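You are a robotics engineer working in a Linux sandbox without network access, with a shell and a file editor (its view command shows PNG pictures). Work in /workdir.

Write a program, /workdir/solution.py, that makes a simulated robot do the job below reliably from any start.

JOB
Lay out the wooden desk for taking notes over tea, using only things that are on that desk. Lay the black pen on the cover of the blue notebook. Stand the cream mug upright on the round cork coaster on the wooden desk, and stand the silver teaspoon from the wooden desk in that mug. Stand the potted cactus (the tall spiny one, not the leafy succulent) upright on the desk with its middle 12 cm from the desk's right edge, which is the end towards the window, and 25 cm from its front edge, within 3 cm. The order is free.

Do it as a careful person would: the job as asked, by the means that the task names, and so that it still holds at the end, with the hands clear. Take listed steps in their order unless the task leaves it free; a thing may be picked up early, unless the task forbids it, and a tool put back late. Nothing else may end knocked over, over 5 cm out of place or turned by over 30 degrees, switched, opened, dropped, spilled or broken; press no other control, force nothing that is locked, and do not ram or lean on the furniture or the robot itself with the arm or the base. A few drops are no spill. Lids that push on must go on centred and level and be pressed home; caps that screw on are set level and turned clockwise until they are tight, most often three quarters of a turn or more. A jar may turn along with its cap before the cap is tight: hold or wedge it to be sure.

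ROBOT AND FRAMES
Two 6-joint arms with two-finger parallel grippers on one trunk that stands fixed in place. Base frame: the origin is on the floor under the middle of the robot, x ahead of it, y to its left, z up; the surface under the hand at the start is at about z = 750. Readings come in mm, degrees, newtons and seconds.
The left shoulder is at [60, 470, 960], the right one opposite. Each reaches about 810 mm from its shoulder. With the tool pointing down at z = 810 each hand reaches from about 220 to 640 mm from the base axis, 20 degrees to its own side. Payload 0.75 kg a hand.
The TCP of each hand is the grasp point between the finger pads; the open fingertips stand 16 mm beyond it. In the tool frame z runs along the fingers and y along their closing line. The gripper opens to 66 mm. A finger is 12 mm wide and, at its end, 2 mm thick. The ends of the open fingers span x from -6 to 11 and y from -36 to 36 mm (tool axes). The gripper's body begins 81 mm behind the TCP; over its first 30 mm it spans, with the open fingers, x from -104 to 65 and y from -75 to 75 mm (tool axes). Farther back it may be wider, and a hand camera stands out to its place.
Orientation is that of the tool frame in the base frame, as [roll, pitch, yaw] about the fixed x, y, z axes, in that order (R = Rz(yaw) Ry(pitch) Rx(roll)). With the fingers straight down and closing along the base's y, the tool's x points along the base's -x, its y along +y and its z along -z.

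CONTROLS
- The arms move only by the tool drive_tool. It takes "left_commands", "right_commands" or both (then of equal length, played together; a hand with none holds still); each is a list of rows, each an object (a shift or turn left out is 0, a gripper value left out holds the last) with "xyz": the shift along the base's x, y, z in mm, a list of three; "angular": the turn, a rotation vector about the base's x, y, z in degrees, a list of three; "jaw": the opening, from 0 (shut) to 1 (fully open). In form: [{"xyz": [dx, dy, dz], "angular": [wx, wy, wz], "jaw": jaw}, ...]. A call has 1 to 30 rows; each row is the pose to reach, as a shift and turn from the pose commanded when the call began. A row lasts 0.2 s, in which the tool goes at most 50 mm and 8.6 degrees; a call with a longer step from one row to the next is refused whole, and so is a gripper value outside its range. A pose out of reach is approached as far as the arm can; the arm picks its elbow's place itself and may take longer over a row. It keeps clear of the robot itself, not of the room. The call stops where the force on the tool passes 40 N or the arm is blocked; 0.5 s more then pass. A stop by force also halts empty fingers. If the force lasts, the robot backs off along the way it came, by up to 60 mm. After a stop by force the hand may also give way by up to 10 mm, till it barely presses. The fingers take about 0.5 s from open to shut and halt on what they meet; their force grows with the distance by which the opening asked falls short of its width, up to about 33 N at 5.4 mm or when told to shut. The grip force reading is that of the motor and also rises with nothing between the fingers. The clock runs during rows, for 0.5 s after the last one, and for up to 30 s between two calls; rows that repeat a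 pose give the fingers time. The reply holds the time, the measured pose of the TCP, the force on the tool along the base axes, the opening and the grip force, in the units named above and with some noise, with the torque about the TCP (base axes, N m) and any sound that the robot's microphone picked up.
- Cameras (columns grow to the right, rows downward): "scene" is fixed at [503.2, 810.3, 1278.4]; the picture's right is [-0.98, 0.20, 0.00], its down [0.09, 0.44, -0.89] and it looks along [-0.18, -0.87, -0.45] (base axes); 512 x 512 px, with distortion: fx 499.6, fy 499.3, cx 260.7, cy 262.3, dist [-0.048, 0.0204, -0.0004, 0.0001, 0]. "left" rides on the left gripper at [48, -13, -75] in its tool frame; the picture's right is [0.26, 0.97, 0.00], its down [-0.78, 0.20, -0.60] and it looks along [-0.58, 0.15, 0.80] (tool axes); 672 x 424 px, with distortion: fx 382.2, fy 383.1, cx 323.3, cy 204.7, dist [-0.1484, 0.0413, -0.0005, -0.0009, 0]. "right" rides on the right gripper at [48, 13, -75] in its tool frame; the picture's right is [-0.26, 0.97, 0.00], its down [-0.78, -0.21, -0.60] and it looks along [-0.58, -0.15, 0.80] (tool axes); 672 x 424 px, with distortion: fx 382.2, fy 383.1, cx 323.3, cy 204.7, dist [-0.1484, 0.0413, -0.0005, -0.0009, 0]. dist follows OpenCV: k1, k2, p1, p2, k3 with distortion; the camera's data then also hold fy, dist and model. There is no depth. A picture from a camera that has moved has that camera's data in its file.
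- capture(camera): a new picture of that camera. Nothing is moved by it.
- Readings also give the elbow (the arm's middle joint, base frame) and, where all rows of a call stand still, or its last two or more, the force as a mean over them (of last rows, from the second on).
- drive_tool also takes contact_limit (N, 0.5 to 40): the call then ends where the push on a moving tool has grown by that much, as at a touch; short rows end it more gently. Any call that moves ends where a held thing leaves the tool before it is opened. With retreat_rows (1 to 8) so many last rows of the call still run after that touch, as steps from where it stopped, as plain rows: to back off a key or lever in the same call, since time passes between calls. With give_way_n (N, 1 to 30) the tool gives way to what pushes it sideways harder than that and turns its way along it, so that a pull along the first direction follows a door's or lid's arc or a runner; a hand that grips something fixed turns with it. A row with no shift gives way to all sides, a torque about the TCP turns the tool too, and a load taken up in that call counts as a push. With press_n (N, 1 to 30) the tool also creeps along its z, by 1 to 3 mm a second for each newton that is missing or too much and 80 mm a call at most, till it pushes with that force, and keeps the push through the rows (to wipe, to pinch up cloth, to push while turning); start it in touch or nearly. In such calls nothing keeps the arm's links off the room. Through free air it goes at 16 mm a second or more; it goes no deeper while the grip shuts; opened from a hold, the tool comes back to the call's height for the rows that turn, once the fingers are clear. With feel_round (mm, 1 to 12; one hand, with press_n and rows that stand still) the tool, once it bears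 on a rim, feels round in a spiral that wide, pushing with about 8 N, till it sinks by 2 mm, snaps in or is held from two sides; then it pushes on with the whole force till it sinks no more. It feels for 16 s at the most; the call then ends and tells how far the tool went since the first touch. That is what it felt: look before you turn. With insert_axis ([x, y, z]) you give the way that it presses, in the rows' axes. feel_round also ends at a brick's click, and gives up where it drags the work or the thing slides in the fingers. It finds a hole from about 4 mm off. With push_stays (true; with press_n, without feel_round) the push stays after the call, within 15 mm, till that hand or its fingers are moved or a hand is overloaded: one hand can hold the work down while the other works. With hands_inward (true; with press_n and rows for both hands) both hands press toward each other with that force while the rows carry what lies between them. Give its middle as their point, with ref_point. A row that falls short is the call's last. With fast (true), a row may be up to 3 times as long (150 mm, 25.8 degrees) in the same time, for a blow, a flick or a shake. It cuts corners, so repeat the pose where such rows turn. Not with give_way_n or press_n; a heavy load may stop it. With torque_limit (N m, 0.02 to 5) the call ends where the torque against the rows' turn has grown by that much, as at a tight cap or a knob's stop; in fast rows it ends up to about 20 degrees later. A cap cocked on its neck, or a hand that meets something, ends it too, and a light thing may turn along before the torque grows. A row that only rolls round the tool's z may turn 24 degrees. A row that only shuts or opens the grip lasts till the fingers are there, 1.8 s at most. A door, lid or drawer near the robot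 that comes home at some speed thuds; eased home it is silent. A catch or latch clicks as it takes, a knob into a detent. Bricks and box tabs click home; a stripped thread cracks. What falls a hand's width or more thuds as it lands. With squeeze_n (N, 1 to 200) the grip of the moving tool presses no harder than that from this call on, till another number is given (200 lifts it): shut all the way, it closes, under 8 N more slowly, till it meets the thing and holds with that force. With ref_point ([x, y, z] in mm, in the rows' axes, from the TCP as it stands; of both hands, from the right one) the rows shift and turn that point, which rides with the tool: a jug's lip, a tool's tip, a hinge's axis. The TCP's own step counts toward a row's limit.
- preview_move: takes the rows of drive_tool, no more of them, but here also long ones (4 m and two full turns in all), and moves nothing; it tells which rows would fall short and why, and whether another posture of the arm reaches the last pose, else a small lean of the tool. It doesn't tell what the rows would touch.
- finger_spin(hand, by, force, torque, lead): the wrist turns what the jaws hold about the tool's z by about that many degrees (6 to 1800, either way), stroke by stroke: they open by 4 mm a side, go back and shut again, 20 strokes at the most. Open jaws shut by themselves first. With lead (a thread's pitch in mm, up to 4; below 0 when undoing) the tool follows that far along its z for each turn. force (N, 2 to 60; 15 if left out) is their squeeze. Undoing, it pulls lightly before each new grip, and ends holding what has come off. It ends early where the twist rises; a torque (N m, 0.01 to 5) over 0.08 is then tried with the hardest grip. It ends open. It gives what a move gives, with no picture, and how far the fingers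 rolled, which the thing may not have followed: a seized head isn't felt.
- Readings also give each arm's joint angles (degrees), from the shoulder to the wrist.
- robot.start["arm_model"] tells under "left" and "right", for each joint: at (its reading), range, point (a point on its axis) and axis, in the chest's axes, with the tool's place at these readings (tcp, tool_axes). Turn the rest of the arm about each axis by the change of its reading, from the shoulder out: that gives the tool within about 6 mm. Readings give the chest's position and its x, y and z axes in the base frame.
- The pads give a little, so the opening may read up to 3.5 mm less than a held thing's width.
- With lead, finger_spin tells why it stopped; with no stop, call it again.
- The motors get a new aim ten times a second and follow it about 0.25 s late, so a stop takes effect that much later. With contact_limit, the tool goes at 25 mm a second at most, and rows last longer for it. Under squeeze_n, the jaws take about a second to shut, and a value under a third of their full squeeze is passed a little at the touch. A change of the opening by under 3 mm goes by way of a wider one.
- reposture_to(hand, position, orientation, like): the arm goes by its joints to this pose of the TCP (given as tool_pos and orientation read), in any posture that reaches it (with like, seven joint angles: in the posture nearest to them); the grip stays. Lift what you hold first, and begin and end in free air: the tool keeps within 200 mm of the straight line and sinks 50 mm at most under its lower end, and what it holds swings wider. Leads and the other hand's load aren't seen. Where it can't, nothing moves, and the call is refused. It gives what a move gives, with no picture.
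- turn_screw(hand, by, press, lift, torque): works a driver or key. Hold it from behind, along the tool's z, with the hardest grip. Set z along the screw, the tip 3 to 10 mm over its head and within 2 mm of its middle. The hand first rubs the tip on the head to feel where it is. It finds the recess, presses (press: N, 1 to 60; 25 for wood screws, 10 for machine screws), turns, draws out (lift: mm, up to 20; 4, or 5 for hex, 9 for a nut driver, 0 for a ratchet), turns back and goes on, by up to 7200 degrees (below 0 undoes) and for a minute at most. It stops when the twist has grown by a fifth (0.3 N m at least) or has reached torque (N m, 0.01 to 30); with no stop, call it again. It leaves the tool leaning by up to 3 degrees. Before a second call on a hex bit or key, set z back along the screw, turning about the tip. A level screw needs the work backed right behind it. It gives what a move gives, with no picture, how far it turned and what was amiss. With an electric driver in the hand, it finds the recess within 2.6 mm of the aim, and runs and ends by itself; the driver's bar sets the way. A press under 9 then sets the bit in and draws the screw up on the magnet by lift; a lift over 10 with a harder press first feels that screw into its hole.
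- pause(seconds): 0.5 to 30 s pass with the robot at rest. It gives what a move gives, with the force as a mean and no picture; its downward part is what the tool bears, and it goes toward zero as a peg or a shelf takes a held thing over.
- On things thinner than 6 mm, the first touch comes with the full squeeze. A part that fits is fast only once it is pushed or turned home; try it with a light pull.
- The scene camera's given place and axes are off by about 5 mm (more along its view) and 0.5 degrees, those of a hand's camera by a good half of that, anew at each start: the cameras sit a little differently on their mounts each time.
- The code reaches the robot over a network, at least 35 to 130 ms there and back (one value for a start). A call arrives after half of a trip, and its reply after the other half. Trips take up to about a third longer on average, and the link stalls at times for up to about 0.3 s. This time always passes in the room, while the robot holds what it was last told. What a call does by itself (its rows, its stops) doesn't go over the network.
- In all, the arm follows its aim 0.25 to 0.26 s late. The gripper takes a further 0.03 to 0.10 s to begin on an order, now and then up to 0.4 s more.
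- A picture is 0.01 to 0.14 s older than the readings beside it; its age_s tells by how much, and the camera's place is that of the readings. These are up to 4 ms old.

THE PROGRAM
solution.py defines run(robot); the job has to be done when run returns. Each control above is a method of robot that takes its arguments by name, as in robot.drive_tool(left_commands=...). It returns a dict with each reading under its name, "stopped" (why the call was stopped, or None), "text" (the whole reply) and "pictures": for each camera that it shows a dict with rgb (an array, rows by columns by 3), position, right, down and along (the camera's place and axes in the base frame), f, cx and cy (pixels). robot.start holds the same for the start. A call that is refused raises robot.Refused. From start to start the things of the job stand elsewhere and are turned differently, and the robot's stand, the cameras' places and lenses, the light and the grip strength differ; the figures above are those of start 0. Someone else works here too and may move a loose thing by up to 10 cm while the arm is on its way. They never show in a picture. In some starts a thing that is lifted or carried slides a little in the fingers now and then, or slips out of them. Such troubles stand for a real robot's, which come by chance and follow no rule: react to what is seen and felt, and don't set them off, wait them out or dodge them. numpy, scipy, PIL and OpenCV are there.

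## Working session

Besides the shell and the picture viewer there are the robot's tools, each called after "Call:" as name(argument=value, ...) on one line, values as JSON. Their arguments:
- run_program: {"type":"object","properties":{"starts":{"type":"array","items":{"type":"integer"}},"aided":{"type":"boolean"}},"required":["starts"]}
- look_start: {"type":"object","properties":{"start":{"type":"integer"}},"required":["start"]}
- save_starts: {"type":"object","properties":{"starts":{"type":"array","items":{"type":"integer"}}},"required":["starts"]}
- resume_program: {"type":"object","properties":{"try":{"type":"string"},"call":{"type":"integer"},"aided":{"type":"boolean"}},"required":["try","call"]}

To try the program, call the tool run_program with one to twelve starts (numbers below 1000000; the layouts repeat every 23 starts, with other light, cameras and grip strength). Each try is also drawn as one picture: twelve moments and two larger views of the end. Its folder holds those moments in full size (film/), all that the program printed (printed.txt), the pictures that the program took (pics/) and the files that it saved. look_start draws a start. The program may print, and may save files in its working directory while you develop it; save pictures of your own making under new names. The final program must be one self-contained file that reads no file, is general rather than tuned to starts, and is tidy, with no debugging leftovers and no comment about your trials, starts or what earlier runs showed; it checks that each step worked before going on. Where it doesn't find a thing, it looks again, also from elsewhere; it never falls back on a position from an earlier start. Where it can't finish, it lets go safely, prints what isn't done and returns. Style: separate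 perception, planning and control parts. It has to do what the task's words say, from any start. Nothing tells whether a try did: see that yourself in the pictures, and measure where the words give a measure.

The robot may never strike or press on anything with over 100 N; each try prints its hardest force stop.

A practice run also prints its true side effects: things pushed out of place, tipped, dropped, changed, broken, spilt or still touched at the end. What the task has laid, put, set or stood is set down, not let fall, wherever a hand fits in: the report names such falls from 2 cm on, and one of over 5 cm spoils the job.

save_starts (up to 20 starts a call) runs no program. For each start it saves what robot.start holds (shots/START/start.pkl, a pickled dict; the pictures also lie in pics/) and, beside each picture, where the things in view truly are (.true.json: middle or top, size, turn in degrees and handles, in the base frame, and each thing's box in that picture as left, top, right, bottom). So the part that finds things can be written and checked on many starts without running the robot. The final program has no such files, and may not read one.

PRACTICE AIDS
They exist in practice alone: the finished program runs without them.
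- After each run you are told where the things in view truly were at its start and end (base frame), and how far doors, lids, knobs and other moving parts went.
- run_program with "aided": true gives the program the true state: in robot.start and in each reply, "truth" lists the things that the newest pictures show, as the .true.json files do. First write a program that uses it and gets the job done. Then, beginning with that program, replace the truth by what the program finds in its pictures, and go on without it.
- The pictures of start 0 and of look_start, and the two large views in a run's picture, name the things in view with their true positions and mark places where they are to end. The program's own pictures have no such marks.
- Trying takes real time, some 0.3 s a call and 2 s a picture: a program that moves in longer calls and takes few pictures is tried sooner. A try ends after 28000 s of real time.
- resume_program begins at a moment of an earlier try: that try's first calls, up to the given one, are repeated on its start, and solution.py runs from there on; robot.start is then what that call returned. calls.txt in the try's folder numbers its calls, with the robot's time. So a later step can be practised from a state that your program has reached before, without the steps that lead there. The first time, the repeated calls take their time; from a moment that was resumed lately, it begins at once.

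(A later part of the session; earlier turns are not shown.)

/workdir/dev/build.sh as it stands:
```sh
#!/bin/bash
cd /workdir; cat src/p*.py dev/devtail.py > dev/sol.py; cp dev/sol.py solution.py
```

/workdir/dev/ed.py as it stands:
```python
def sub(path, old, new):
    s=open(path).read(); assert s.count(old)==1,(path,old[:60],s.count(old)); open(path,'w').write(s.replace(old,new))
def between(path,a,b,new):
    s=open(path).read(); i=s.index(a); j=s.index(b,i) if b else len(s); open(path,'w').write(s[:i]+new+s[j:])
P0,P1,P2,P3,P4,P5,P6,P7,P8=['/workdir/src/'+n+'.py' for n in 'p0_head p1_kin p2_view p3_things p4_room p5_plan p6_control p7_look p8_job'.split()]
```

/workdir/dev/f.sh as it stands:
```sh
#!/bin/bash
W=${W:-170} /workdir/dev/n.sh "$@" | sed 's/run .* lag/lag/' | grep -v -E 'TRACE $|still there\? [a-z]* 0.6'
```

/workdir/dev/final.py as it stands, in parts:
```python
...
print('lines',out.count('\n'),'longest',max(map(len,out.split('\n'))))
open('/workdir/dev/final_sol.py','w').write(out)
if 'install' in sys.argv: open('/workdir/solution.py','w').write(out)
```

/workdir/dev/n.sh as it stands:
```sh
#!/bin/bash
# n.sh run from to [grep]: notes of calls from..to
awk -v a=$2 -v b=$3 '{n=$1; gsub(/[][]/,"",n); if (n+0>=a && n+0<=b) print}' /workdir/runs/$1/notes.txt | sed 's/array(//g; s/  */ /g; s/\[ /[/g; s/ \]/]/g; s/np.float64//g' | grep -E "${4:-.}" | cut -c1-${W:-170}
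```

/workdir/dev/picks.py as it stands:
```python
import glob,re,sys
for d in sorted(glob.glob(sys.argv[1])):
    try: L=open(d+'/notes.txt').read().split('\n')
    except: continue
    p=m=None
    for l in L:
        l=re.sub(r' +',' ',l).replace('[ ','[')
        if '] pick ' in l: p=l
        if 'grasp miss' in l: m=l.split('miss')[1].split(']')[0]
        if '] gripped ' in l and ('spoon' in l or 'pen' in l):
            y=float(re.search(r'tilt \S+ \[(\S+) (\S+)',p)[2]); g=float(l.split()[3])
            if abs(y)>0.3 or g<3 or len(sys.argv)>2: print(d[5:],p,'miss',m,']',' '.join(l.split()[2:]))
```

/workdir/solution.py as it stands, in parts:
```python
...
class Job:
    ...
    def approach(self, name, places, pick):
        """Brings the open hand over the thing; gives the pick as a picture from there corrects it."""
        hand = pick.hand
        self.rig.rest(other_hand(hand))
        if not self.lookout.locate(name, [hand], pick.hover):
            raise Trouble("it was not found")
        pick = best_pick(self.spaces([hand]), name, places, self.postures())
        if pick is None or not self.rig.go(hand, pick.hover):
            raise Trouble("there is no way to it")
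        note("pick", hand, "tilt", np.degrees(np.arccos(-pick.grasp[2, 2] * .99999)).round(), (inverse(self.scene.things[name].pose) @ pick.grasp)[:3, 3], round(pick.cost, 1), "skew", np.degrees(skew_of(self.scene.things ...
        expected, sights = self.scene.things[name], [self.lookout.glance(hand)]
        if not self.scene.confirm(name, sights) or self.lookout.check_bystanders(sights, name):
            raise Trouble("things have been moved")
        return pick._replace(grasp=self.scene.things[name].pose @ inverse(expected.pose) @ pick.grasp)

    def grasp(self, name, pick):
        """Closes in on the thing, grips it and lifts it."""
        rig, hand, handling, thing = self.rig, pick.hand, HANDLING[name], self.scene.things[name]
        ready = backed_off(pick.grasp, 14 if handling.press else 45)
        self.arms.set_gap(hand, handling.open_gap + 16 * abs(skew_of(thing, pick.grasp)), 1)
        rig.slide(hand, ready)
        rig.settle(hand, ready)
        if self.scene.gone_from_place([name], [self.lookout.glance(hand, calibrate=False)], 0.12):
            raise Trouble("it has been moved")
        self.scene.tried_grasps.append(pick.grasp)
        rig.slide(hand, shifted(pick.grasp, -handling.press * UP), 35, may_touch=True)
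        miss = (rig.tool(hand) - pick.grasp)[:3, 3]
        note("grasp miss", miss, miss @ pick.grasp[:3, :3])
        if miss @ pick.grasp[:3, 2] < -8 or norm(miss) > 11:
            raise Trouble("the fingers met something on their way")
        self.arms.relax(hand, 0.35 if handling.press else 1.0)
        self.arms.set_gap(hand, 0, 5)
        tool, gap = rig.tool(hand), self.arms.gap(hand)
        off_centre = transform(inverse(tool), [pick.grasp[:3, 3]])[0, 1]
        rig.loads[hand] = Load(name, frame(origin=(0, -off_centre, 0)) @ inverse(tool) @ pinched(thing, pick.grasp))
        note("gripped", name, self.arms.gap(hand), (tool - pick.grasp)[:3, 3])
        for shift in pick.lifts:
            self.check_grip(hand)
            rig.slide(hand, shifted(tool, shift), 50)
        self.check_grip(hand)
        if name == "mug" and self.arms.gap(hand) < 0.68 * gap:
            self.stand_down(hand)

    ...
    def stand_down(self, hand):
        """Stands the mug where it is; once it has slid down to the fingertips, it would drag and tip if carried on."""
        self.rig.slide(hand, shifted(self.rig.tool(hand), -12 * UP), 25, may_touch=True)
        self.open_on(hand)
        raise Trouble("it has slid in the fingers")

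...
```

```bash
cd /workdir; python3 dev/picks.py 'runs/022_start195' all | cut -c1-200;  W=170 dev/f.sh 022_start195 118 215 | grep -v "still there\|moved \(left\|right\)\|TRUE \(mug\|potted\|pen\|coaster\|notebook\)" | head -90
```

```text
022_start195 [44] pick left tilt 0.0 [0.65 -0. 16. ] 1.1 skew -0.0 lean 0.0 miss  [0.04 -0.55 0.06 ] pen 8.7 [0.05 -0.45 0.06]
022_start195 [120] pick right tilt 10.0 [-39.42 0. 16.12] 3.0 skew 0.0 lean 0.0 miss  [-0.17 1.04 -0.37 ] spoon 7.3 [1.73 0.46 -0.63]
022_start195 [148] pick left tilt 16.0 [3.42 -2.4 16.81] 7.3 skew 0.0 lean 12.0 miss  [-0.78 -0.45 2.64 ] spoon 5.0 [0.51 -1.34 2.86]
022_start195 [169] pick left tilt 26.0 [10.72 -5.06 17.84] 8.8 skew 0.0 lean -24.0 miss  [1.04 0.11 4.48 ] spoon 4.2 [1.94 -1.28 4.8 ]
022_start195 [230] pick right tilt 20.0 [-42.08 -0. 15.75] 2.6 skew 0.0 lean 0.0 miss  [-0.88 -1.74 0.11 ] spoon 7.0 [-1.12 -0.27 0.61]
[119] relocate spoon [311. -140. 750.] [([310.8, -138.6, 750.]), 0.6, 0.75, 1.0), ([310.8, -138.4, 750.]), 0.38, 0.76, 1.0), ([312.4, -129.3, 750.]), 0.3, 0.55, 1.0), ([3
[120] pick right tilt 10.0 [-39.42 0. 16.12] 3.0 skew 0.0 lean 0.0
[121] confirm spoon [-0.5 -4.4 0.] -0.2 0.89 0.41
[125] grasp miss [-0.17 1.04 -0.37] [-1.01 0.42 0.2]
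[127] gripped spoon 7.3 [1.73 0.46 -0.63]
[128] TRUE held spoon [310.0, -139.0, 770.0] off [-2.8 -0.3 1.] in tool [1.1 2.7 -0.8] tilt 0 believed 0 gap 7.0
[129] TRUE held spoon [309.0, -140.0, 786.0] off [-3.1 -0.1 0.1] in tool [0.9 3. 0.1] tilt 0 believed 0 gap 7.0
[130] TRUE held spoon [445.0, 77.0, 757.0] off [-9.6 51.6 -168.7] in tool [112.9 5.7 135.8] tilt 18 believed 67 gap 0.0
[130] PRINT spoon: stopped in row 14 (right hand): the held thing left the tool
[131] TRUE held spoon [445.0, 77.0, 757.0] off [-7.7 52.7 -166.2] in tool [109. 2.8 136.3] tilt 18 believed 66 gap 0.0
[135] relocate mug [466. 2. 756.] [([466.3, 3.1, 756.]), 0.34, 0.68, 0.86), ([474. , 13.2, 756.]), 0.16, 0.3, 0.89), ([451.3, 35.7, 756.]), 0.11, 0.2, 0.95), ([483.3, 32.
[137] relocate mug [466. 3. 756.] [([466.5, 2.5, 756.]), 0.36, 0.65, 1.68), ([466.6, 2.6, 756.]), 0.33, 0.66, 1.67), ([474.1, 2.2, 756.]), 0.16, 0.28, 1.65), ([454.1, 22.
[137] standing spoon 2 [449.09 -8.8 818.94] 0.3102108296510903
[139] relocate mug [466. 2. 756.] [([466.5, 2.7, 756.]), 0.4, 0.66, 2.52), ([466.7, 2.5, 756.]), 0.38, 0.66, 2.52), ([466.5, 2.7, 756.]), 0.33, 0.66, 2.52), ([474.3, 4. ,
[139] standing spoon 3 [449.09 -8.6 818.94] 0.25780220215942135
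[142] relocate mug [466. 3. 756.] [([466.5, 2.7, 756.]), 0.39, 0.65, 3.3), ([466.5, 2.7, 756.]), 0.33, 0.65, 3.3), ([472.3, 3.7, 756.]), 0.2, 0.33, 3.24), ([456.6, 28.5, 
[142] standing spoon 4 [449.09 -8.6 818.94] 0.1724302844453985
[144] relocate spoon [453. 30. 750.] [([447.7, 75.5, 756.]), 0.61, 0.77, 0.97), ([453.7, 75.1, 756.]), 0.35, 0.67, 0.95), ([422.5, 80.5, 756.]), 0.16, 0.34, 1.0), ([443.7
[144] relocate spoon [453. 30. 750.] [([448.9, 75.9, 750.]), 0.63, 0.78, 1.0), ([456. , 75.3, 750.]), 0.38, 0.7, 0.96), ([427.3, 80.4, 750.]), 0.18, 0.37, 1.0), ([447.7, 
[144] plan spoon ('left', 17.58)
[144] halfway ('left', 8.31, [348.94, 75.92]))
[147] relocate spoon [449. 76. 750.] [([446.3, 76.9, 750.]), 0.63, 0.8, 1.0), ([446. , 76.9, 750.]), 0.4, 0.79, 1.0), ([433. , 78.7, 750.]), 0.33, 0.6, 1.0), ([459.2, 74.
[148] pick left tilt 16.0 [3.42 -2.4 16.81] 7.3 skew 0.0 lean 12.0
[149] confirm spoon [0.4 -0.1 0.] 0.2 0.79 0.67
[156] grasp miss [-0.78 -0.45 2.64] [-0.26 1.11 -2.55]
[158] gripped spoon 5.0 [0.51 -1.34 2.86]
[159] TRUE held spoon [445.0, 67.0, 761.0] off [0.2 -7.5 -9.2] in tool [-0.4 5.2 10.7] tilt 13 believed 0 gap 0.0
[159] PRINT spoon: the fingers do not hold it
[160] TRUE teaspoon [447.0, 70.0, 757.0] yaw 164.0 tilt 18 was [445.0, 67.0, 761.0]
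[165] relocate spoon [445. 75. 750.] [([449.9, 68.8, 750.]), 0.63, 0.79, 1.0), ([454.9, 67. , 750.]), 0.3, 0.6, 1.0), ([459.1, 65.7, 750.]), 0.3, 0.55, 1.0), ([426. , 75.
[165] plan spoon None
[165] halfway ('left', 9.13, [299.89, 68.82]))
[168] relocate spoon [450. 69. 750.] [([449.8, 68.7, 750.]), 0.64, 0.81, 1.0), ([450.1, 68.4, 750.]), 0.4, 0.8, 1.0), ([460.2, 66.2, 750.]), 0.32, 0.63, 1.0), ([435.4, 73
[169] pick left tilt 26.0 [10.72 -5.06 17.84] 8.8 skew 0.0 lean -24.0
[170] confirm spoon [1.2 0. 0.] -0.2 0.85 0.72
[175] grasp miss [1.04 0.11 4.48] [-1.68 -1.43 -4.04]
[177] gripped spoon 4.2 [1.94 -1.28 4.8]
[178] TRUE held spoon [447.0, 68.0, 771.0] off [-2.7 2.3 -0.1] in tool [3.1 1.3 -1.1] tilt 19 believed 0 gap 4.2
[179] TRUE held spoon [447.0, 69.0, 787.0] off [-1.9 1.3 -0.3] in tool [2.2 0.7 -0.4] tilt 18 believed 0 gap 4.2
[180] TRUE held spoon [298.0, 71.0, 787.0] off [-1.1 2.4 -0.6] in tool [2.6 -0.7 0.5] tilt 18 believed 0 gap 4.2
[182] TRUE held spoon [298.0, 70.0, 788.0] off [-1.3 2.5 0.2] in tool [2.5 -1.2 -0.1] tilt 18 believed 0 gap 4.2
[184] TRUE held spoon [298.0, 70.0, 788.0] off [-1.4 2.8 0.3] in tool [2.8 -1.4 -0.2] tilt 18 believed 0 gap 4.2
[185] in grip [(0.73, 1.72, 2, 1), (0.54, 1.8, 7, 12), (0.54, 1.83, 7, 13)]
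[186] TRUE held spoon [298.0, 72.0, 785.0] off [-2.1 2.5 -0.5] in tool [2.8 -1.7 0.7] tilt 17 believed 0 gap 4.2
[187] TRUE held spoon [298.0, 71.0, 765.0] off [-1.3 2.4 -0.6] in tool [2.6 -0.9 0.5] tilt 17 believed 0 gap 4.2
[187] put miss 9 [-0.62 -0.27 0.14]
[188] TRUE held spoon [297.0, 71.0, 757.0] off [-2.2 2.5 -0.9] in tool [2.8 -1.7 1.1] tilt 18 believed 0 gap 4.2
[188] put miss -2 [-0.67 -0.32 3.39]
[189] TRUE held spoon [297.0, 70.0, 757.0] off [-2.3 1.7 -0.9] in tool [2.1 -1.8 1.3] tilt 18 believed 0 gap 4.2
[190] TRUE held spoon [297.0, 70.0, 757.0] off [-2.3 1.8 -1.] in tool [2.2 -1.7 1.4] tilt 18 believed 0 gap 20.2
[194] relocate spoon [300. 69. 750.] [([299.9, 70. , 750.]), 0.62, 0.81, 1.0), ([299.9, 70. , 750.]), 0.4, 0.81, 1.0), ([300.6, 59. , 750.]), 0.33, 0.61, 1.0), ([299.8, 8
[194] plan cactus ('right', 1.61)
[197] relocate cactus [615. -137. 750.] [([616.4, -136.9, 750.]), 0.57, 0.88, 1.0), ([616.4, -136.9, 750.]), 0.44, 0.88, 1.0), ([617.6, -140. , 750.]), 0.29, 0.63, 1.0), 
[198] pick right tilt 50.0 [3.41 -0.6 34.01] 1.4 skew 0.0 lean 0.0
[199] confirm cactus [-1. 0.2 0.] 0.0 0.82 0.69
[204] grasp miss [0.07 0.5 0.8] [-0.6 0.51 -0.53]
[206] gripped cactus 51.0 [0.47 0.7 1.01]
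[207] TRUE held cactus [608.0, -139.0, 824.0] off [-1.5 0.8 -0.4] in tool [1.3 0.5 -1.] tilt 0 believed 0 gap 51.0
[208] TRUE held cactus [587.0, -147.0, 837.0] off [-1.5 0.3 0.5] in tool [0.6 0. -1.5] tilt 0 believed 0 gap 51.0
[209] TRUE held cactus [468.0, -166.0, 838.0] off [-1.6 0. -0.3] in tool [1. -1. -0.8] tilt 1 believed 1 gap 51.0
[211] TRUE held cactus [467.0, -167.0, 840.0] off [-1.8 -0.7 0.1] in tool [0.5 -1.7 -0.8] tilt 1 believed 1 gap 51.0
[212] in grip [(0.57, 0.66, 2, 4), (0.41, 0.65, 10, 12), (0.42, 0.56, 23, 24)]
[213] TRUE held cactus [467.0, -164.0, 839.0] off [-3.2 2. 1.8] in tool [0.6 2.3 -3.4] tilt 2 believed 0 gap 51.0
[215] TRUE held cactus [468.0, -164.0, 840.0] off [-2.7 1.5 2.] in tool [0.2 1.7 -3.2] tilt 2 believed 0 gap 51.0
```

Call:
run_program(starts=[199,202,203,208,213,214,216], aided=true)

```text
start 199: the program ran to its end; ended at 346 s after 170 calls; force stops 0; side effects: none; picture: runs/023_start199/film.png
truly, at the start (base frame, mm): potted cactus middle [755.0, -292.0, 811.0], turned -59.0 degrees; desk window end top [370.0, -130.0, 750.0], turned -90.0 degrees; pen middle [328.0, -49.0, 755.0], turned -13.0 degrees; notebook middle [331.0, 240.0, 756.0], turned 156.0 degrees; mug middle [616.0, 38.0, 797.0], turned -67.0 degrees; coaster top [490.0, -70.0, 756.0], turned -90.0 degrees; teaspoon middle [286.0, -105.0, 757.0], turned -3.0 degrees; coaster middle [490.0, -70.0, 753.0], turned -90.0 degrees
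truly, at the end (base frame, mm): potted cactus middle [474.0, -213.0, 811.0], turned 1.0 degrees; desk window end top [370.0, -130.0, 750.0], turned -90.0 degrees; pen middle [330.0, 233.0, 769.0], turned 67.0 degrees; notebook middle [331.0, 240.0, 756.0], turned 156.0 degrees; mug middle [495.0, -86.0, 803.0], turned -77.0 degrees; coaster top [490.0, -70.0, 756.0], turned -90.0 degrees; teaspoon middle [500.0, -52.0, 825.0], turned -121.0 degrees
truly, parts that move: main mouse button slides from 0 (shut) to 1 (open) mm: -0 at the start, -0 to -0 on the way, -0 at the end; menu mouse button slides from 0 (shut) to 1 (open) mm: -0 at the start, -0 to -0 on the way, -0 at the end; scroll wheel turns from 0 (shut) to 360 (open) degrees: -0 at the start, -0 to -0 on the way, -0 at the end; night mode button slides from 0 (shut) to 1 (open) mm: -0 at the start, -0 to -0 on the way, -0 at the end; monitor power button slides from 0 (shut) to 1 (open) mm: -0 at the start, -0 to -0 on the way, -0 at the end; monitor screen turns from 0 (shut) to 20 (open) degrees: -0.1 at the start, -0.1 to -0.1 on the way, -0.1 at the end; monitor neck turns from 0 (shut) to -30 (open) degrees: 0 at the start, 0 to 0 on the way, 0 at the end
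[39] pen: things have been moved
cpu 83 calls 170

start 202: the program ran to its end; ended at 375 s after 179 calls; force stops 0; side effects: none; picture: runs/023_start202/film.png
truly, at the start (base frame, mm): potted cactus middle [580.0, -164.0, 811.0], turned 79.0 degrees; desk window end top [370.0, -80.0, 750.0], turned -90.0 degrees; pen middle [274.0, 93.0, 755.0], turned 10.0 degrees; notebook middle [427.0, 276.0, 756.0], turned -3.0 degrees; mug middle [668.0, 138.0, 797.0], turned -162.0 degrees; coaster top [379.0, -4.0, 756.0], turned -4.0 degrees; teaspoon middle [350.0, -157.0, 757.0], turned -137.0 degrees; coaster middle [379.0, -4.0, 753.0], turned -4.0 degrees
truly, at the end (base frame, mm): potted cactus middle [469.0, -171.0, 811.0], turned 109.0 degrees; desk window end top [370.0, -80.0, 750.0], turned -90.0 degrees; pen middle [433.0, 276.0, 768.0], turned 88.0 degrees; notebook middle [427.0, 276.0, 756.0], turned -3.0 degrees; mug middle [367.0, 11.0, 803.0], turned 134.0 degrees; coaster top [379.0, -4.0, 756.0], turned -4.0 degrees; teaspoon middle [375.0, 11.0, 822.0], turned -60.0 degrees
truly, parts that move: menu mouse button slides from 0 (shut) to 1 (open) mm: -0 at the start, -0 to -0 on the way, -0 at the end; main mouse button slides from 0 (shut) to 1 (open) mm: -0 at the start, -0 to -0 on the way, -0 at the end; scroll wheel turns from 0 (shut) to 360 (open) degrees: -0 at the start, -0 to -0 on the way, -0 at the end; night mode button slides from 0 (shut) to 1 (open) mm: -0 at the start, -0 to -0 on the way, -0 at the end; monitor power button slides from 0 (shut) to 1 (open) mm: -0 at the start, -0 to -0 on the way, -0 at the end; monitor screen turns from 0 (shut) to 20 (open) degrees: -0.1 at the start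, -0.1 to -0.1 on the way, -0.1 at the end; monitor neck turns from 0 (shut) to -30 (open) degrees: 0 at the start, 0 to 0 on the way, 0 at the end
[74] mug: things have been moved
cpu 83 calls 179

start 203: the program ran to its end; ended at 401 s after 191 calls; force stops 0; side effects: none; picture: runs/023_start203/film.png
truly, at the start (base frame, mm): potted cactus middle [642.0, -142.0, 811.0], turned -9.0 degrees; desk window end top [270.0, -80.0, 750.0], turned -90.0 degrees; pen middle [247.0, 28.0, 755.0], turned -99.0 degrees; notebook middle [356.0, 329.0, 756.0], turned -86.0 degrees; mug middle [511.0, 81.0, 797.0], turned 113.0 degrees; coaster top [376.0, 29.0, 756.0], turned 93.0 degrees; teaspoon middle [229.0, -131.0, 757.0], turned 27.0 degrees; coaster middle [376.0, 29.0, 753.0], turned 93.0 degrees; night mode button middle [625.0, -39.0, 888.0], slid to -0.0 (shut 0.0, open 1.0); monitor power button middle [625.0, -39.0, 865.0], slid to -0.0 (shut 0.0, open 1.0); teaspoon middle [680.0, -850.0, 817.0], turned -82.0 degrees
truly, at the end (base frame, mm): potted cactus middle [373.0, -160.0, 811.0], turned 51.0 degrees; desk window end top [270.0, -80.0, 750.0], turned -90.0 degrees; pen middle [356.0, 328.0, 768.0], turned -175.0 degrees; notebook middle [356.0, 329.0, 756.0], turned -86.0 degrees; mug middle [375.0, 44.0, 803.0], turned 97.0 degrees; coaster top [376.0, 29.0, 756.0], turned 93.0 degrees; teaspoon middle [396.0, 27.0, 825.0], turned 176.0 degrees; mouse battery cover middle [568.0, 398.0, 778.0], turned -102.0 degrees; computer mouse middle [591.0, 393.0, 764.0], turned -102.0 degrees; menu mouse button middle [617.0, 372.0, 777.0], slid to -0.0 (shut 0.0, open 1.0); mouse mat middle [601.0, 401.0, 751.0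], turned -99.0 degrees
truly, parts that move: night mode button slides from 0 (shut) to 1 (open) mm: -0 at the start, -0 to -0 on the way, -0 at the end; monitor power button slides from 0 (shut) to 1 (open) mm: -0 at the start, -0 to -0 on the way, -0 at the end; main mouse button slides from 0 (shut) to 1 (open) mm: -0 at the start, -0 to -0 on the way, -0 at the end; menu mouse button slides from 0 (shut) to 1 (open) mm: -0 at the start, -0 to -0 on the way, -0 at the end; scroll wheel turns from 0 (shut) to 360 (open) degrees: -0 at the start, -0 to -0 on the way, -0 at the end; down arrow key slides from 0 (shut) to 1 (open) mm: -0 at the start, -0 to -0 on the way, -0 at the end; left arrow key slides from 0 (shut) to 1 (open) mm: -0 at the start, -0 to -0 on the way, -0 at the end; home key slides from 0 (shut) to 1 (open) mm: -0 at the start, -0 to -0 on the way, -0 at the end
cpu 105 calls 191

start 208: the program ran to its end; ended at 300 s after 158 calls; force stops 0; side effects: none; picture: runs/023_start208/film.png
truly, at the start (base frame, mm): potted cactus middle [723.0, -232.0, 811.0], turned -112.0 degrees; desk window end top [270.0, -80.0, 750.0], turned -90.0 degrees; pen middle [271.0, 84.0, 755.0], turned -59.0 degrees; notebook middle [352.0, 311.0, 756.0], turned -30.0 degrees; mug middle [438.0, 104.0, 797.0], turned 98.0 degrees; coaster top [390.0, -20.0, 756.0], turned -90.0 degrees; teaspoon middle [225.0, -155.0, 757.0], turned -104.0 degrees; coaster middle [390.0, -20.0, 753.0], turned -90.0 degrees; teaspoon middle [680.0, -850.0, 817.0], turned -82.0 degrees
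truly, at the end (base frame, mm): potted cactus middle [370.0, -162.0, 811.0], turned -127.0 degrees; desk window end top [270.0, -80.0, 750.0], turned -90.0 degrees; pen middle [358.0, 306.0, 768.0], turned 57.0 degrees; notebook middle [351.0, 311.0, 756.0], turned -30.0 degrees; mug middle [404.0, -13.0, 803.0], turned 55.0 degrees; coaster top [391.0, -21.0, 756.0], turned -90.0 degrees; teaspoon middle [409.0, -31.0, 824.0], turned 167.0 degrees; mouse battery cover middle [568.0, 398.0, 778.0], turned -102.0 degrees; computer mouse middle [591.0, 393.0, 764.0], turned -102.0 degrees; menu mouse button middle [617.0, 372.0, 777.0], slid to -0.0 (shut 0.0, open 1.0); mouse mat middle [601.0, 401.0, 751.0], turned -99.0 degrees
truly, parts that move: main mouse button slides from 0 (shut) to 1 (open) mm: -0 at the start, -0 to -0 on the way, -0 at the end; menu mouse button slides from 0 (shut) to 1 (open) mm: -0 at the start, -0 to -0 on the way, -0 at the end; scroll wheel turns from 0 (shut) to 360 (open) degrees: -0 at the start, -0 to -0 on the way, -0 at the end; monitor screen turns from 0 (shut) to 20 (open) degrees: -0.1 at the start, -0.1 to -0.1 on the way, -0.1 at the end; touchpad slides from 0 (shut) to 1 (open) mm: -0 at the start, -0 to -0 on the way, -0 at the end; night mode button slides from 0 (shut) to 1 (open) mm: -0 at the start, -0 to -0 on the way, -0 at the end; monitor power button slides from 0 (shut) to 1 (open) mm: -0 at the start, -0 to -0 on the way, -0 at the end; monitor neck turns from 0 (shut) to -30 (open) degrees: 0 at the start, 0 to 0 on the way, 0 at the end
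cpu 68 calls 158

start 213: the program ran to its end; ended at 395 s after 189 calls; force stops 0; side effects: none; picture: runs/023_start213/film.png
truly, at the start (base frame, mm): potted cactus middle [626.0, -146.0, 811.0], turned -85.0 degrees; desk window end top [320.0, -30.0, 750.0], turned -90.0 degrees; pen middle [280.0, 9.0, 755.0], turned -76.0 degrees; notebook middle [390.0, 282.0, 756.0], turned -97.0 degrees; mug middle [598.0, 105.0, 797.0], turned -155.0 degrees; coaster top [440.0, 30.0, 756.0], turned -90.0 degrees; teaspoon middle [227.0, -36.0, 757.0], turned -88.0 degrees; coaster middle [440.0, 30.0, 753.0], turned -90.0 degrees; night mode button middle [675.0, 11.0, 888.0], slid to -0.0 (shut 0.0, open 1.0); monitor power button middle [675.0, 11.0, 865.0], slid to -0.0 (shut 0.0, open 1.0); mouse battery cover middle [618.0, 448.0, 778.0], turned -102.0 degrees
truly, at the end (base frame, mm): potted cactus middle [421.0, -109.0, 811.0], turned -40.0 degrees; desk window end top [320.0, -30.0, 750.0], turned -90.0 degrees; pen middle [392.0, 278.0, 768.0], turned -8.0 degrees; notebook middle [390.0, 282.0, 756.0], turned -97.0 degrees; mug middle [427.0, 20.0, 803.0], turned -157.0 degrees; coaster top [440.0, 30.0, 756.0], turned -90.0 degrees; teaspoon middle [459.0, 25.0, 824.0], turned -176.0 degrees; mouse battery cover middle [618.0, 448.0, 778.0], turned -102.0 degrees; computer mouse middle [641.0, 443.0, 764.0], turned -102.0 degrees
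truly, parts that move: night mode button slides from 0 (shut) to 1 (open) mm: -0 at the start, -0 to -0 on the way, -0 at the end; monitor power button slides from 0 (shut) to 1 (open) mm: -0 at the start, -0 to -0 on the way, -0 at the end; menu mouse button slides from 0 (shut) to 1 (open) mm: -0 at the start, -0 to -0 on the way, -0 at the end; scroll wheel turns from 0 (shut) to 360 (open) degrees: -0 at the start, -0 to -0 on the way, -0 at the end; main mouse button slides from 0 (shut) to 1 (open) mm: -0 at the start, -0 to -0 on the way, -0 at the end; monitor screen turns from 0 (shut) to 20 (open) degrees: -0.1 at the start, -0.1 to -0.1 on the way, -0.1 at the end; monitor neck turns from 0 (shut) to -30 (open) degrees: 0 at the start, 0 to 0 on the way, 0 at the end
cpu 110 calls 189

start 214: the program ran to its end; ended at 425 s after 204 calls; force stops 0; side effects: none; picture: runs/023_start214/film.png
truly, at the start (base frame, mm): potted cactus middle [500.0, -242.0, 811.0], turned -136.0 degrees; desk window end top [270.0, -180.0, 750.0], turned -90.0 degrees; pen middle [234.0, -23.0, 755.0], turned 133.0 degrees; notebook middle [316.0, 207.0, 756.0], turned -93.0 degrees; mug middle [562.0, -121.0, 797.0], turned 39.0 degrees; coaster top [390.0, -120.0, 756.0], turned -90.0 degrees; teaspoon middle [218.0, -235.0, 757.0], turned 48.0 degrees; coaster middle [390.0, -120.0, 753.0], turned -90.0 degrees; night mode button middle [625.0, -139.0, 888.0], slid to -0.0 (shut 0.0, open 1.0); monitor power button middle [625.0, -139.0, 865.0], slid to -0.0 (shut 0.0, open 1.0)
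truly, at the end (base frame, mm): potted cactus middle [370.0, -264.0, 811.0], turned -106.0 degrees; desk window end top [270.0, -180.0, 750.0], turned -90.0 degrees; pen middle [317.0, 205.0, 768.0], turned 177.0 degrees; notebook middle [316.0, 208.0, 756.0], turned -93.0 degrees; mug middle [383.0, -103.0, 803.0], turned 115.0 degrees; coaster top [390.0, -120.0, 756.0], turned -90.0 degrees; teaspoon middle [389.0, -100.0, 825.0], turned -75.0 degrees; mouse battery cover middle [568.0, 298.0, 778.0], turned -102.0 degrees; computer mouse middle [591.0, 293.0, 764.0], turned -102.0 degrees; mouse mat middle [601.0, 301.0, 751.0], turned -99.0 degrees
truly, parts that move: night mode button slides from 0 (shut) to 1 (open) mm: -0 at the start, -0 to -0 on the way, -0 at the end; monitor power button slides from 0 (shut) to 1 (open) mm: -0 at the start, -0 to -0 on the way, -0 at the end; second shift key slides from 0 (shut) to 1 (open) mm: -0 at the start, -0 to -0 on the way, -0 at the end; enter key slides from 0 (shut) to 1 (open) mm: -0 at the start, -0 to -0 on the way, -0 at the end; apostrophe key slides from 0 (shut) to 1 (open) mm: -0 at the start, -0 to -0 on the way, -0 at the end; backslash key slides from 0 (shut) to 1 (open) mm: -0 at the start, -0 to -0 on the way, -0 at the end; main mouse button slides from 0 (shut) to 1 (open) mm: -0 at the start, -0 to -0 on the way, -0 at the end; scroll wheel turns from 0 (shut) to 360 (open) degrees: -0 at the start, -0 to -0 on the way, -0 at the end
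cpu 110 calls 204

start 216: the program ran to its end; ended at 314 s after 159 calls; force stops 0; side effects: none; picture: runs/023_start216/film.png
truly, at the start (base frame, mm): potted cactus middle [544.0, -506.0, 811.0], turned 72.0 degrees; desk window end top [276.0, -247.0, 750.0], turned -135.0 degrees; pen middle [351.0, -88.0, 755.0], turned -175.0 degrees; notebook middle [525.0, -37.0, 756.0], turned -134.0 degrees; mug middle [640.0, -259.0, 797.0], turned -77.0 degrees; coaster top [458.0, -236.0, 756.0], turned -44.0 degrees; teaspoon middle [290.0, -226.0, 757.0], turned 76.0 degrees; night mode button middle [556.0, -469.0, 888.0], slid to -0.0 (shut 0.0, open 1.0); monitor power button middle [556.0, -469.0, 865.0], slid to -0.0 (shut 0.0, open 1.0); coaster middle [458.0, -236.0, 753.0], turned -44.0 degrees
truly, at the end (base frame, mm): potted cactus middle [289.0, -380.0, 811.0], turned 131.0 degrees; desk window end top [276.0, -247.0, 750.0], turned -135.0 degrees; pen middle [502.0, -60.0, 768.0], turned 134.0 degrees; notebook middle [525.0, -37.0, 756.0], turned -134.0 degrees; mug middle [451.0, -248.0, 803.0], turned -123.0 degrees; coaster top [459.0, -236.0, 756.0], turned -44.0 degrees; teaspoon middle [476.0, -241.0, 825.0], turned 151.0 degrees; night mode button middle [556.0, -469.0, 888.0], slid to -0.0 (shut 0.0, open 1.0); monitor power button middle [556.0, -469.0, 865.0], slid to -0.0 (shut 0.0, open 1.0); coaster middle [459.0, -236.0, 753.0], turned -44.0 degrees
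truly, parts that move: night mode button slides from 0 (shut) to 1 (open) mm: -0 at the start, -0 to -0 on the way, -0 at the end; monitor power button slides from 0 (shut) to 1 (open) mm: -0 at the start, -0 to -0 on the way, -0 at the end; monitor screen turns from 0 (shut) to 20 (open) degrees: -0.1 at the start, -0.1 to -0.1 on the way, -0.1 at the end; monitor neck turns from 0 (shut) to -30 (open) degrees: 0 at the start, 0 to 0 on the way, 0 at the end; menu mouse button slides from 0 (shut) to 1 (open) mm: -0 at the start, -0 to -0 on the way, -0 at the end; scroll wheel turns from 0 (shut) to 360 (open) degrees: -0 at the start, -0 to -0 on the way, -0 at the end; main mouse button slides from 0 (shut) to 1 (open) mm: -0 at the start, -0 to -0 on the way, -0 at the end
cpu 71 calls 159
```

```bash
cd /workdir && python3 - <<'EOF'
import sys; sys.path.insert(0,'/workdir/dev')
from ed import *
sub(P8,'"things have been moved"','"things are not where they were"')
sub(P8,'"it has been moved"','"it is not where it was"')
sub(P8,'"it has slid in the fingers"','"it does not sit in the fingers as it did"')
EOF
dev/build.sh; python3 dev/final.py install; grep -n "#" solution.py | grep -v "====" ; grep -n -i "truth\|open(\|pickle\|sleep\|trial\|debug\|print(" solution.py; md5sum solution.py; tail -50 solution.py
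```

```text
undefined set()
unused {'run', '__init__', 'flags', '_'}
unused attrs set()
unused in viewpoints {'flags'}
lines 2206 longest 120
22:# Geometry and kinematics
167:# Perception: pictures and self-calibration
290:    ARM_SPREAD = np.r_[rad([0.8, 0.5, 0.5, 2.5, 2.5, 3]),   # joint zeros
291:                       2, 2, 5, rad([0.3, 0.3, 0.3]),       # the camera on its mount
292:                       6, 4, 1.5, rad([0.3, 0.3, 0.01])]    # the arm on the trunk
424:# Perception: the things on the desk
785:# Perception: the desk and what else stands on it
1064:# Planning: free space, ways through it, places to look from
1150:TRUNK_GUARD = 9.0   # the robot itself keeps the hand, as its motors read it, this far from the trunk
1325:# Planning: grasps and places
1572:# Control
1762:# The job: looking
1951:# The job: moving the things
2159:            print(f"{name}: {trouble}")
2206:        print("Not done:", NOT_DONE[name])
4c856fa7f63eca875fcf74d13e185cb7  solution.py
            step(*arguments)
        except SETBACKS as trouble:
            print(f"{name}: {trouble}")
            for hand in HANDS:
                with contextlib.suppress(*SETBACKS):
                    self.recover(hand)

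    def open_steps(self):
        return [name for name in ORDER if not is_done(name, self.scene)]

    def clear_hands(self):
        for hand in HANDS * 2:
            self.attempt("clearing the hands", self.rig.rest, hand)

    def explore(self):
        """Surveys the desk, and where that fails, again from elsewhere."""
        for shift in SURVEY_SHIFTS:
            self.attempt("the survey", self.lookout.survey, shift)
            if self.scene.clutter is not None:
                return
            self.clear_hands()
        raise Trouble("the desk could not be made out")

    def work(self):
        """Works till a last look at every thing shows the job done, or the tries are used up."""
        self.explore()
        tries, checked = dict.fromkeys(ORDER, 0), set()
        while True:
            to_do = [name for name in self.open_steps() if tries[name] < self.TRIES]
            if "mug" in to_do and "spoon" in to_do:
                to_do.remove("spoon")
            if to_do:
                name = min(to_do, key=lambda name: tries[name] // 3)
                tries[name], checked = tries[name] + 1, set()
                self.attempt(name, self.move, name)
            elif len(checked) < len(ORDER):
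                name = next(name for name in ORDER if name not in checked)
            else:
                return
            if name in self.scene.things:
                self.attempt(name, self.lookout.locate, name)
            checked.add(name)


def run(robot):
    job = Job(robot)
    job.attempt("the job", job.work)
    job.clear_hands()
    for name in job.open_steps():
        print("Not done:", NOT_DONE[name])
```

Call:
run_program(starts=[5003,17420,88211,240517,461009,702333,913876])

```text
start 5003: the program ran to its end; ended at 306 s after 153 calls; force stops 0; side effects: none; picture: runs/024_start5003/film.png
truly, at the start (base frame, mm): potted cactus middle [753.0, -290.0, 811.0], turned 10.0 degrees; desk window end top [370.0, -180.0, 750.0], turned -90.0 degrees; pen middle [244.0, -51.0, 755.0], turned -93.0 degrees; notebook middle [361.0, 204.0, 756.0], turned -56.0 degrees; mug middle [614.0, -137.0, 797.0], turned 104.0 degrees; coaster top [490.0, -120.0, 756.0], turned -90.0 degrees; teaspoon middle [337.0, -225.0, 757.0], turned -84.0 degrees; coaster middle [490.0, -120.0, 753.0], turned -90.0 degrees; night mode button middle [725.0, -139.0, 888.0], slid to -0.0 (shut 0.0, open 1.0)
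truly, at the end (base frame, mm): potted cactus middle [475.0, -263.0, 811.0], turned -2.0 degrees; desk window end top [370.0, -180.0, 750.0], turned -90.0 degrees; pen middle [361.0, 205.0, 768.0], turned -145.0 degrees; notebook middle [361.0, 204.0, 756.0], turned -56.0 degrees; mug middle [491.0, -100.0, 803.0], turned 90.0 degrees; coaster top [490.0, -119.0, 756.0], turned -90.0 degrees; teaspoon middle [508.0, -121.0, 824.0], turned 167.0 degrees
truly, parts that move: night mode button slides from 0 (shut) to 1 (open) mm: -0 at the start, -0 to -0 on the way, -0 at the end; main mouse button slides from 0 (shut) to 1 (open) mm: -0 at the start, -0 to -0 on the way, -0 at the end; scroll wheel turns from 0 (shut) to 360 (open) degrees: -0 at the start, -0 to -0 on the way, -0 at the end; menu mouse button slides from 0 (shut) to 1 (open) mm: -0 at the start, -0 to -0 on the way, -0 at the end; touchpad slides from 0 (shut) to 1 (open) mm: -0 at the start, -0 to -0 on the way, -0 at the end; second shift key slides from 0 (shut) to 1 (open) mm: -0 at the start, -0 to -0 on the way, -0 at the end; monitor power button slides from 0 (shut) to 1 (open) mm: -0 at the start, -0 to -0 on the way, -0 at the end; monitor screen turns from 0 (shut) to 20 (open) degrees: -0.1 at the start, -0.1 to -0.1 on the way, -0.1 at the end

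start 17420: the program ran to its end; ended at 393 s after 207 calls; force stops 0; side effects: none; picture: runs/024_start17420/film.png
truly, at the start (base frame, mm): potted cactus middle [544.0, -506.0, 811.0], turned 72.0 degrees; desk window end top [276.0, -247.0, 750.0], turned -135.0 degrees; pen middle [351.0, -88.0, 755.0], turned -175.0 degrees; notebook middle [525.0, -37.0, 756.0], turned -134.0 degrees; mug middle [640.0, -259.0, 797.0], turned -77.0 degrees; coaster top [458.0, -236.0, 756.0], turned -44.0 degrees; teaspoon middle [290.0, -226.0, 757.0], turned 76.0 degrees; night mode button middle [556.0, -469.0, 888.0], slid to -0.0 (shut 0.0, open 1.0); monitor power button middle [556.0, -469.0, 865.0], slid to -0.0 (shut 0.0, open 1.0); coaster middle [458.0, -236.0, 753.0], turned -44.0 degrees
truly, at the end (base frame, mm): potted cactus middle [285.0, -381.0, 811.0], turned 132.0 degrees; desk window end top [276.0, -247.0, 750.0], turned -135.0 degrees; pen middle [490.0, -31.0, 767.0], turned 132.0 degrees; notebook middle [526.0, -37.0, 756.0], turned -134.0 degrees; mug middle [466.0, -256.0, 803.0], turned -64.0 degrees; coaster top [458.0, -236.0, 756.0], turned -44.0 degrees; teaspoon middle [474.0, -249.0, 825.0], turned 151.0 degrees; night mode button middle [556.0, -469.0, 888.0], slid to -0.0 (shut 0.0, open 1.0); monitor power button middle [556.0, -469.0, 865.0], slid to -0.0 (shut 0.0, open 1.0); coaster middle [458.0, -236.0, 753.0], turned -44.0 degrees
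truly, parts that move: night mode button slides from 0 (shut) to 1 (open) mm: -0 at the start, -0 to -0 on the way, -0 at the end; monitor power button slides from 0 (shut) to 1 (open) mm: -0 at the start, -0 to -0 on the way, -0 at the end; monitor screen turns from 0 (shut) to 20 (open) degrees: -0.1 at the start, -0.1 to -0.1 on the way, -0.1 at the end; monitor neck turns from 0 (shut) to -30 (open) degrees: 0 at the start, 0 to 0 on the way, 0 at the end; menu mouse button slides from 0 (shut) to 1 (open) mm: -0 at the start, -0 to -0 on the way, -0 at the end; scroll wheel turns from 0 (shut) to 360 (open) degrees: -0 at the start, -0 to -0 on the way, -0 at the end; main mouse button slides from 0 (shut) to 1 (open) mm: -0 at the start, -0 to -0 on the way, -0 at the end
pen: things are not where they were
pen: it is not where it was
pen: the fingers do not hold it

start 88211: the program ran to its end; ended at 384 s after 185 calls; force stops 0; side effects: none; picture: runs/024_start88211/film.png
truly, at the start (base frame, mm): potted cactus middle [626.0, -146.0, 811.0], turned -85.0 degrees; desk window end top [320.0, -30.0, 750.0], turned -90.0 degrees; pen middle [280.0, 9.0, 755.0], turned -76.0 degrees; notebook middle [390.0, 282.0, 756.0], turned -97.0 degrees; mug middle [598.0, 105.0, 797.0], turned -155.0 degrees; coaster top [440.0, 30.0, 756.0], turned -90.0 degrees; teaspoon middle [227.0, -36.0, 757.0], turned -88.0 degrees; coaster middle [440.0, 30.0, 753.0], turned -90.0 degrees
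truly, at the end (base frame, mm): potted cactus middle [421.0, -117.0, 811.0], turned -39.0 degrees; desk window end top [320.0, -30.0, 750.0], turned -90.0 degrees; pen middle [389.0, 276.0, 767.0], turned -7.0 degrees; notebook middle [390.0, 282.0, 756.0], turned -97.0 degrees; mug middle [424.0, 19.0, 803.0], turned -147.0 degrees; coaster top [440.0, 30.0, 756.0], turned -90.0 degrees; teaspoon middle [462.0, 22.0, 828.0], turned 163.0 degrees; mouse battery cover middle [618.0, 448.0, 778.0], turned -102.0 degrees; computer mouse middle [641.0, 443.0, 764.0], turned -102.0 degrees
truly, parts that move: menu mouse button slides from 0 (shut) to 1 (open) mm: -0 at the start, -0 to -0 on the way, -0 at the end; scroll wheel turns from 0 (shut) to 360 (open) degrees: -0 at the start, -0 to -0 on the way, -0 at the end; main mouse button slides from 0 (shut) to 1 (open) mm: -0 at the start, -0 to -0 on the way, -0 at the end; monitor screen turns from 0 (shut) to 20 (open) degrees: -0.1 at the start, -0.1 to -0.1 on the way, -0.1 at the end; night mode button slides from 0 (shut) to 1 (open) mm: -0 at the start, -0 to -0 on the way, -0 at the end; monitor power button slides from 0 (shut) to 1 (open) mm: -0 at the start, -0 to -0 on the way, -0 at the end; monitor neck turns from 0 (shut) to -30 (open) degrees: 0 at the start, 0 to 0 on the way, 0 at the end

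start 240517: the program ran to its end; ended at 378 s after 182 calls; force stops 0; side effects: none; picture: runs/024_start240517/film.png
truly, at the start (base frame, mm): potted cactus middle [626.0, -146.0, 811.0], turned -85.0 degrees; desk window end top [320.0, -30.0, 750.0], turned -90.0 degrees; pen middle [280.0, 9.0, 755.0], turned -76.0 degrees; notebook middle [390.0, 282.0, 756.0], turned -97.0 degrees; mug middle [598.0, 105.0, 797.0], turned -155.0 degrees; coaster top [440.0, 30.0, 756.0], turned -90.0 degrees; teaspoon middle [227.0, -36.0, 757.0], turned -88.0 degrees; coaster middle [440.0, 30.0, 753.0], turned -90.0 degrees
truly, at the end (base frame, mm): potted cactus middle [424.0, -109.0, 811.0], turned -100.0 degrees; desk window end top [320.0, -30.0, 750.0], turned -90.0 degrees; pen middle [392.0, 278.0, 768.0], turned -7.0 degrees; notebook middle [390.0, 282.0, 756.0], turned -97.0 degrees; mug middle [423.0, 24.0, 803.0], turned -164.0 degrees; coaster top [440.0, 30.0, 756.0], turned -90.0 degrees; teaspoon middle [444.0, 45.0, 824.0], turned -86.0 degrees
truly, parts that move: menu mouse button slides from 0 (shut) to 1 (open) mm: -0 at the start, -0 to -0 on the way, -0 at the end; scroll wheel turns from 0 (shut) to 360 (open) degrees: -0 at the start, -0 to -0 on the way, -0 at the end; main mouse button slides from 0 (shut) to 1 (open) mm: -0 at the start, -0 to -0 on the way, -0 at the end; monitor screen turns from 0 (shut) to 20 (open) degrees: -0.1 at the start, -0.1 to -0.1 on the way, -0.1 at the end; night mode button slides from 0 (shut) to 1 (open) mm: -0 at the start, -0 to -0 on the way, -0 at the end; monitor power button slides from 0 (shut) to 1 (open) mm: -0 at the start, -0 to -0 on the way, -0 at the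 end; monitor neck turns from 0 (shut) to -30 (open) degrees: 0 at the start, 0 to 0 on the way, 0 at the end

start 461009: the program ran to its end; ended at 384 s after 187 calls; force stops 0; side effects: none; picture: runs/024_start461009/film.png
truly, at the start (base frame, mm): potted cactus middle [597.0, -306.0, 811.0], turned -44.0 degrees; desk window end top [320.0, -180.0, 750.0], turned -90.0 degrees; pen middle [264.0, -60.0, 755.0], turned -163.0 degrees; notebook middle [338.0, 207.0, 756.0], turned 168.0 degrees; mug middle [590.0, -113.0, 797.0], turned 68.0 degrees; coaster top [440.0, -120.0, 756.0], turned -90.0 degrees; teaspoon middle [246.0, -179.0, 757.0], turned -23.0 degrees; coaster middle [440.0, -120.0, 753.0], turned -90.0 degrees
truly, at the end (base frame, mm): potted cactus middle [423.0, -263.0, 811.0], turned 3.0 degrees; desk window end top [320.0, -180.0, 750.0], turned -90.0 degrees; pen middle [335.0, 198.0, 768.0], turned -102.0 degrees; notebook middle [338.0, 207.0, 756.0], turned 168.0 degrees; mug middle [461.0, -113.0, 803.0], turned 29.0 degrees; teaspoon middle [440.0, -105.0, 825.0], turned -77.0 degrees; mouse battery cover middle [618.0, 298.0, 778.0], turned -102.0 degrees
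truly, parts that move: main mouse button slides from 0 (shut) to 1 (open) mm: -0 at the start, -0 to -0 on the way, -0 at the end; scroll wheel turns from 0 (shut) to 360 (open) degrees: -0 at the start, -0 to -0 on the way, -0 at the end; menu mouse button slides from 0 (shut) to 1 (open) mm: -0 at the start, -0 to -0 on the way, -0 at the end; touchpad slides from 0 (shut) to 1 (open) mm: -0 at the start, -0 to -0 on the way, -0 at the end; night mode button slides from 0 (shut) to 1 (open) mm: -0 at the start, -0 to -0 on the way, -0 at the end; monitor power button slides from 0 (shut) to 1 (open) mm: -0 at the start, -0 to -0 on the way, -0 at the end; monitor screen turns from 0 (shut) to 20 (open) degrees: -0.1 at the start, -0.1 to -0.1 on the way, -0.1 at the end; monitor neck turns from 0 (shut) to -30 (open) degrees: 0 at the start, 0 to 0 on the way, 0 at the end

start 702333: the program ran to its end; ended at 895 s after 394 calls; force stops 0; side effects: none; picture: runs/024_start702333/film.png
truly, at the start (base frame, mm): potted cactus middle [557.0, -303.0, 811.0], turned 94.0 degrees; desk window end top [320.0, -180.0, 750.0], turned -90.0 degrees; pen middle [238.0, -31.0, 755.0], turned -154.0 degrees; notebook middle [422.0, 166.0, 756.0], turned 93.0 degrees; mug middle [600.0, 44.0, 797.0], turned -77.0 degrees; coaster top [393.0, -153.0, 756.0], turned -174.0 degrees; teaspoon middle [267.0, -157.0, 757.0], turned 75.0 degrees; coaster middle [393.0, -153.0, 753.0], turned -174.0 degrees; night mode button middle [675.0, -139.0, 888.0], slid to -0.0 (shut 0.0, open 1.0); monitor power button middle [675.0, -139.0, 865.0], slid to -0.0 (shut 0.0, open 1.0); mouse battery cover middle [618.0, 298.0, 778.0], turned -102.0 degrees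; computer mouse middle [641.0, 293.0, 764.0], turned -102.0 degrees; menu mouse button middle [667.0, 272.0, 777.0], slid to -0.0 (shut 0.0, open 1.0)
truly, at the end (base frame, mm): potted cactus middle [422.0, -265.0, 811.0], turned 139.0 degrees; desk window end top [320.0, -180.0, 750.0], turned -90.0 degrees; pen middle [395.0, 167.0, 768.0], turned -176.0 degrees; notebook middle [422.0, 166.0, 756.0], turned 93.0 degrees; mug middle [436.0, -165.0, 803.0], turned -57.0 degrees; coaster top [394.0, -155.0, 756.0], turned -173.0 degrees; teaspoon middle [267.0, -157.0, 757.0], turned 75.0 degrees; coaster middle [394.0, -155.0, 753.0], turned -173.0 degrees; mouse battery cover middle [618.0, 298.0, 778.0], turned -102.0 degrees
truly, parts that move: night mode button slides from 0 (shut) to 1 (open) mm: -0 at the start, -0 to -0 on the way, -0 at the end; monitor power button slides from 0 (shut) to 1 (open) mm: -0 at the start, -0 to -0 on the way, -0 at the end; menu mouse button slides from 0 (shut) to 1 (open) mm: -0 at the start, -0 to -0 on the way, -0 at the end; main mouse button slides from 0 (shut) to 1 (open) mm: -0 at the start, -0 to -0 on the way, -0 at the end; right arrow key slides from 0 (shut) to 1 (open) mm: -0 at the start, -0 to -0 on the way, -0 at the end; scroll wheel turns from 0 (shut) to 360 (open) degrees: -0 at the start, -0 to -0 on the way, -0 at the end; down arrow key slides from 0 (shut) to 1 (open) mm: -0 at the start, -0 to -0 on the way, -0 at the end; monitor screen turns from 0 (shut) to 20 (open) degrees: -0.1 at the start, -0.1 to -0.1 on the way, -0.1 at the end
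mug: things are not where they were
mug: it does not sit in the fingers as it did
mug: it does not sit in the fingers as it did
mug: it does not sit in the fingers as it did
spoon: the spoon was not found
spoon: the spoon was not found
spoon: the spoon was not found
spoon: the spoon was not found
spoon: the spoon was not found
spoon: the spoon was not found
spoon: the spoon was not found
Not done: the teaspoon does not stand in the mug

start 913876: the program ran to its end; ended at 297 s after 158 calls; force stops 0; side effects: none; picture: runs/024_start913876/film.png
truly, at the start (base frame, mm): potted cactus middle [611.0, -307.0, 811.0], turned -60.0 degrees; desk window end top [370.0, -180.0, 750.0], turned -90.0 degrees; pen middle [260.0, -57.0, 755.0], turned -87.0 degrees; notebook middle [397.0, 215.0, 756.0], turned 87.0 degrees; mug middle [558.0, 27.0, 797.0], turned -44.0 degrees; coaster top [397.0, -113.0, 756.0], turned 177.0 degrees; teaspoon middle [287.0, -299.0, 757.0], turned -74.0 degrees; coaster middle [397.0, -113.0, 753.0], turned 177.0 degrees
truly, at the end (base frame, mm): potted cactus middle [470.0, -263.0, 811.0], turned -12.0 degrees; desk window end top [370.0, -180.0, 750.0], turned -90.0 degrees; pen middle [399.0, 218.0, 768.0], turned -5.0 degrees; notebook middle [397.0, 215.0, 756.0], turned 87.0 degrees; mug middle [408.0, -129.0, 803.0], turned -54.0 degrees; coaster top [397.0, -114.0, 756.0], turned 177.0 degrees; teaspoon middle [395.0, -99.0, 823.0], turned -80.0 degrees
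truly, parts that move: main mouse button slides from 0 (shut) to 1 (open) mm: -0 at the start, -0 to -0 on the way, -0 at the end; scroll wheel turns from 0 (shut) to 360 (open) degrees: -0 at the start, -0 to -0 on the way, -0 at the end; menu mouse button slides from 0 (shut) to 1 (open) mm: -0 at the start, -0 to -0 on the way, -0 at the end; touchpad slides from 0 (shut) to 1 (open) mm: -0 at the start, -0 to -0 on the way, -0 at the end; second control key slides from 0 (shut) to 1 (open) mm: -0 at the start, -0 to -0 on the way, -0 at the end; night mode button slides from 0 (shut) to 1 (open) mm: -0 at the start, -0 to -0 on the way, -0 at the end; monitor power button slides from 0 (shut) to 1 (open) mm: -0 at the start, -0 to -0 on the way, -0 at the end; monitor screen turns from 0 (shut) to 20 (open) degrees: -0.1 at the start, -0.1 to -0.1 on the way, -0.1 at the end
```

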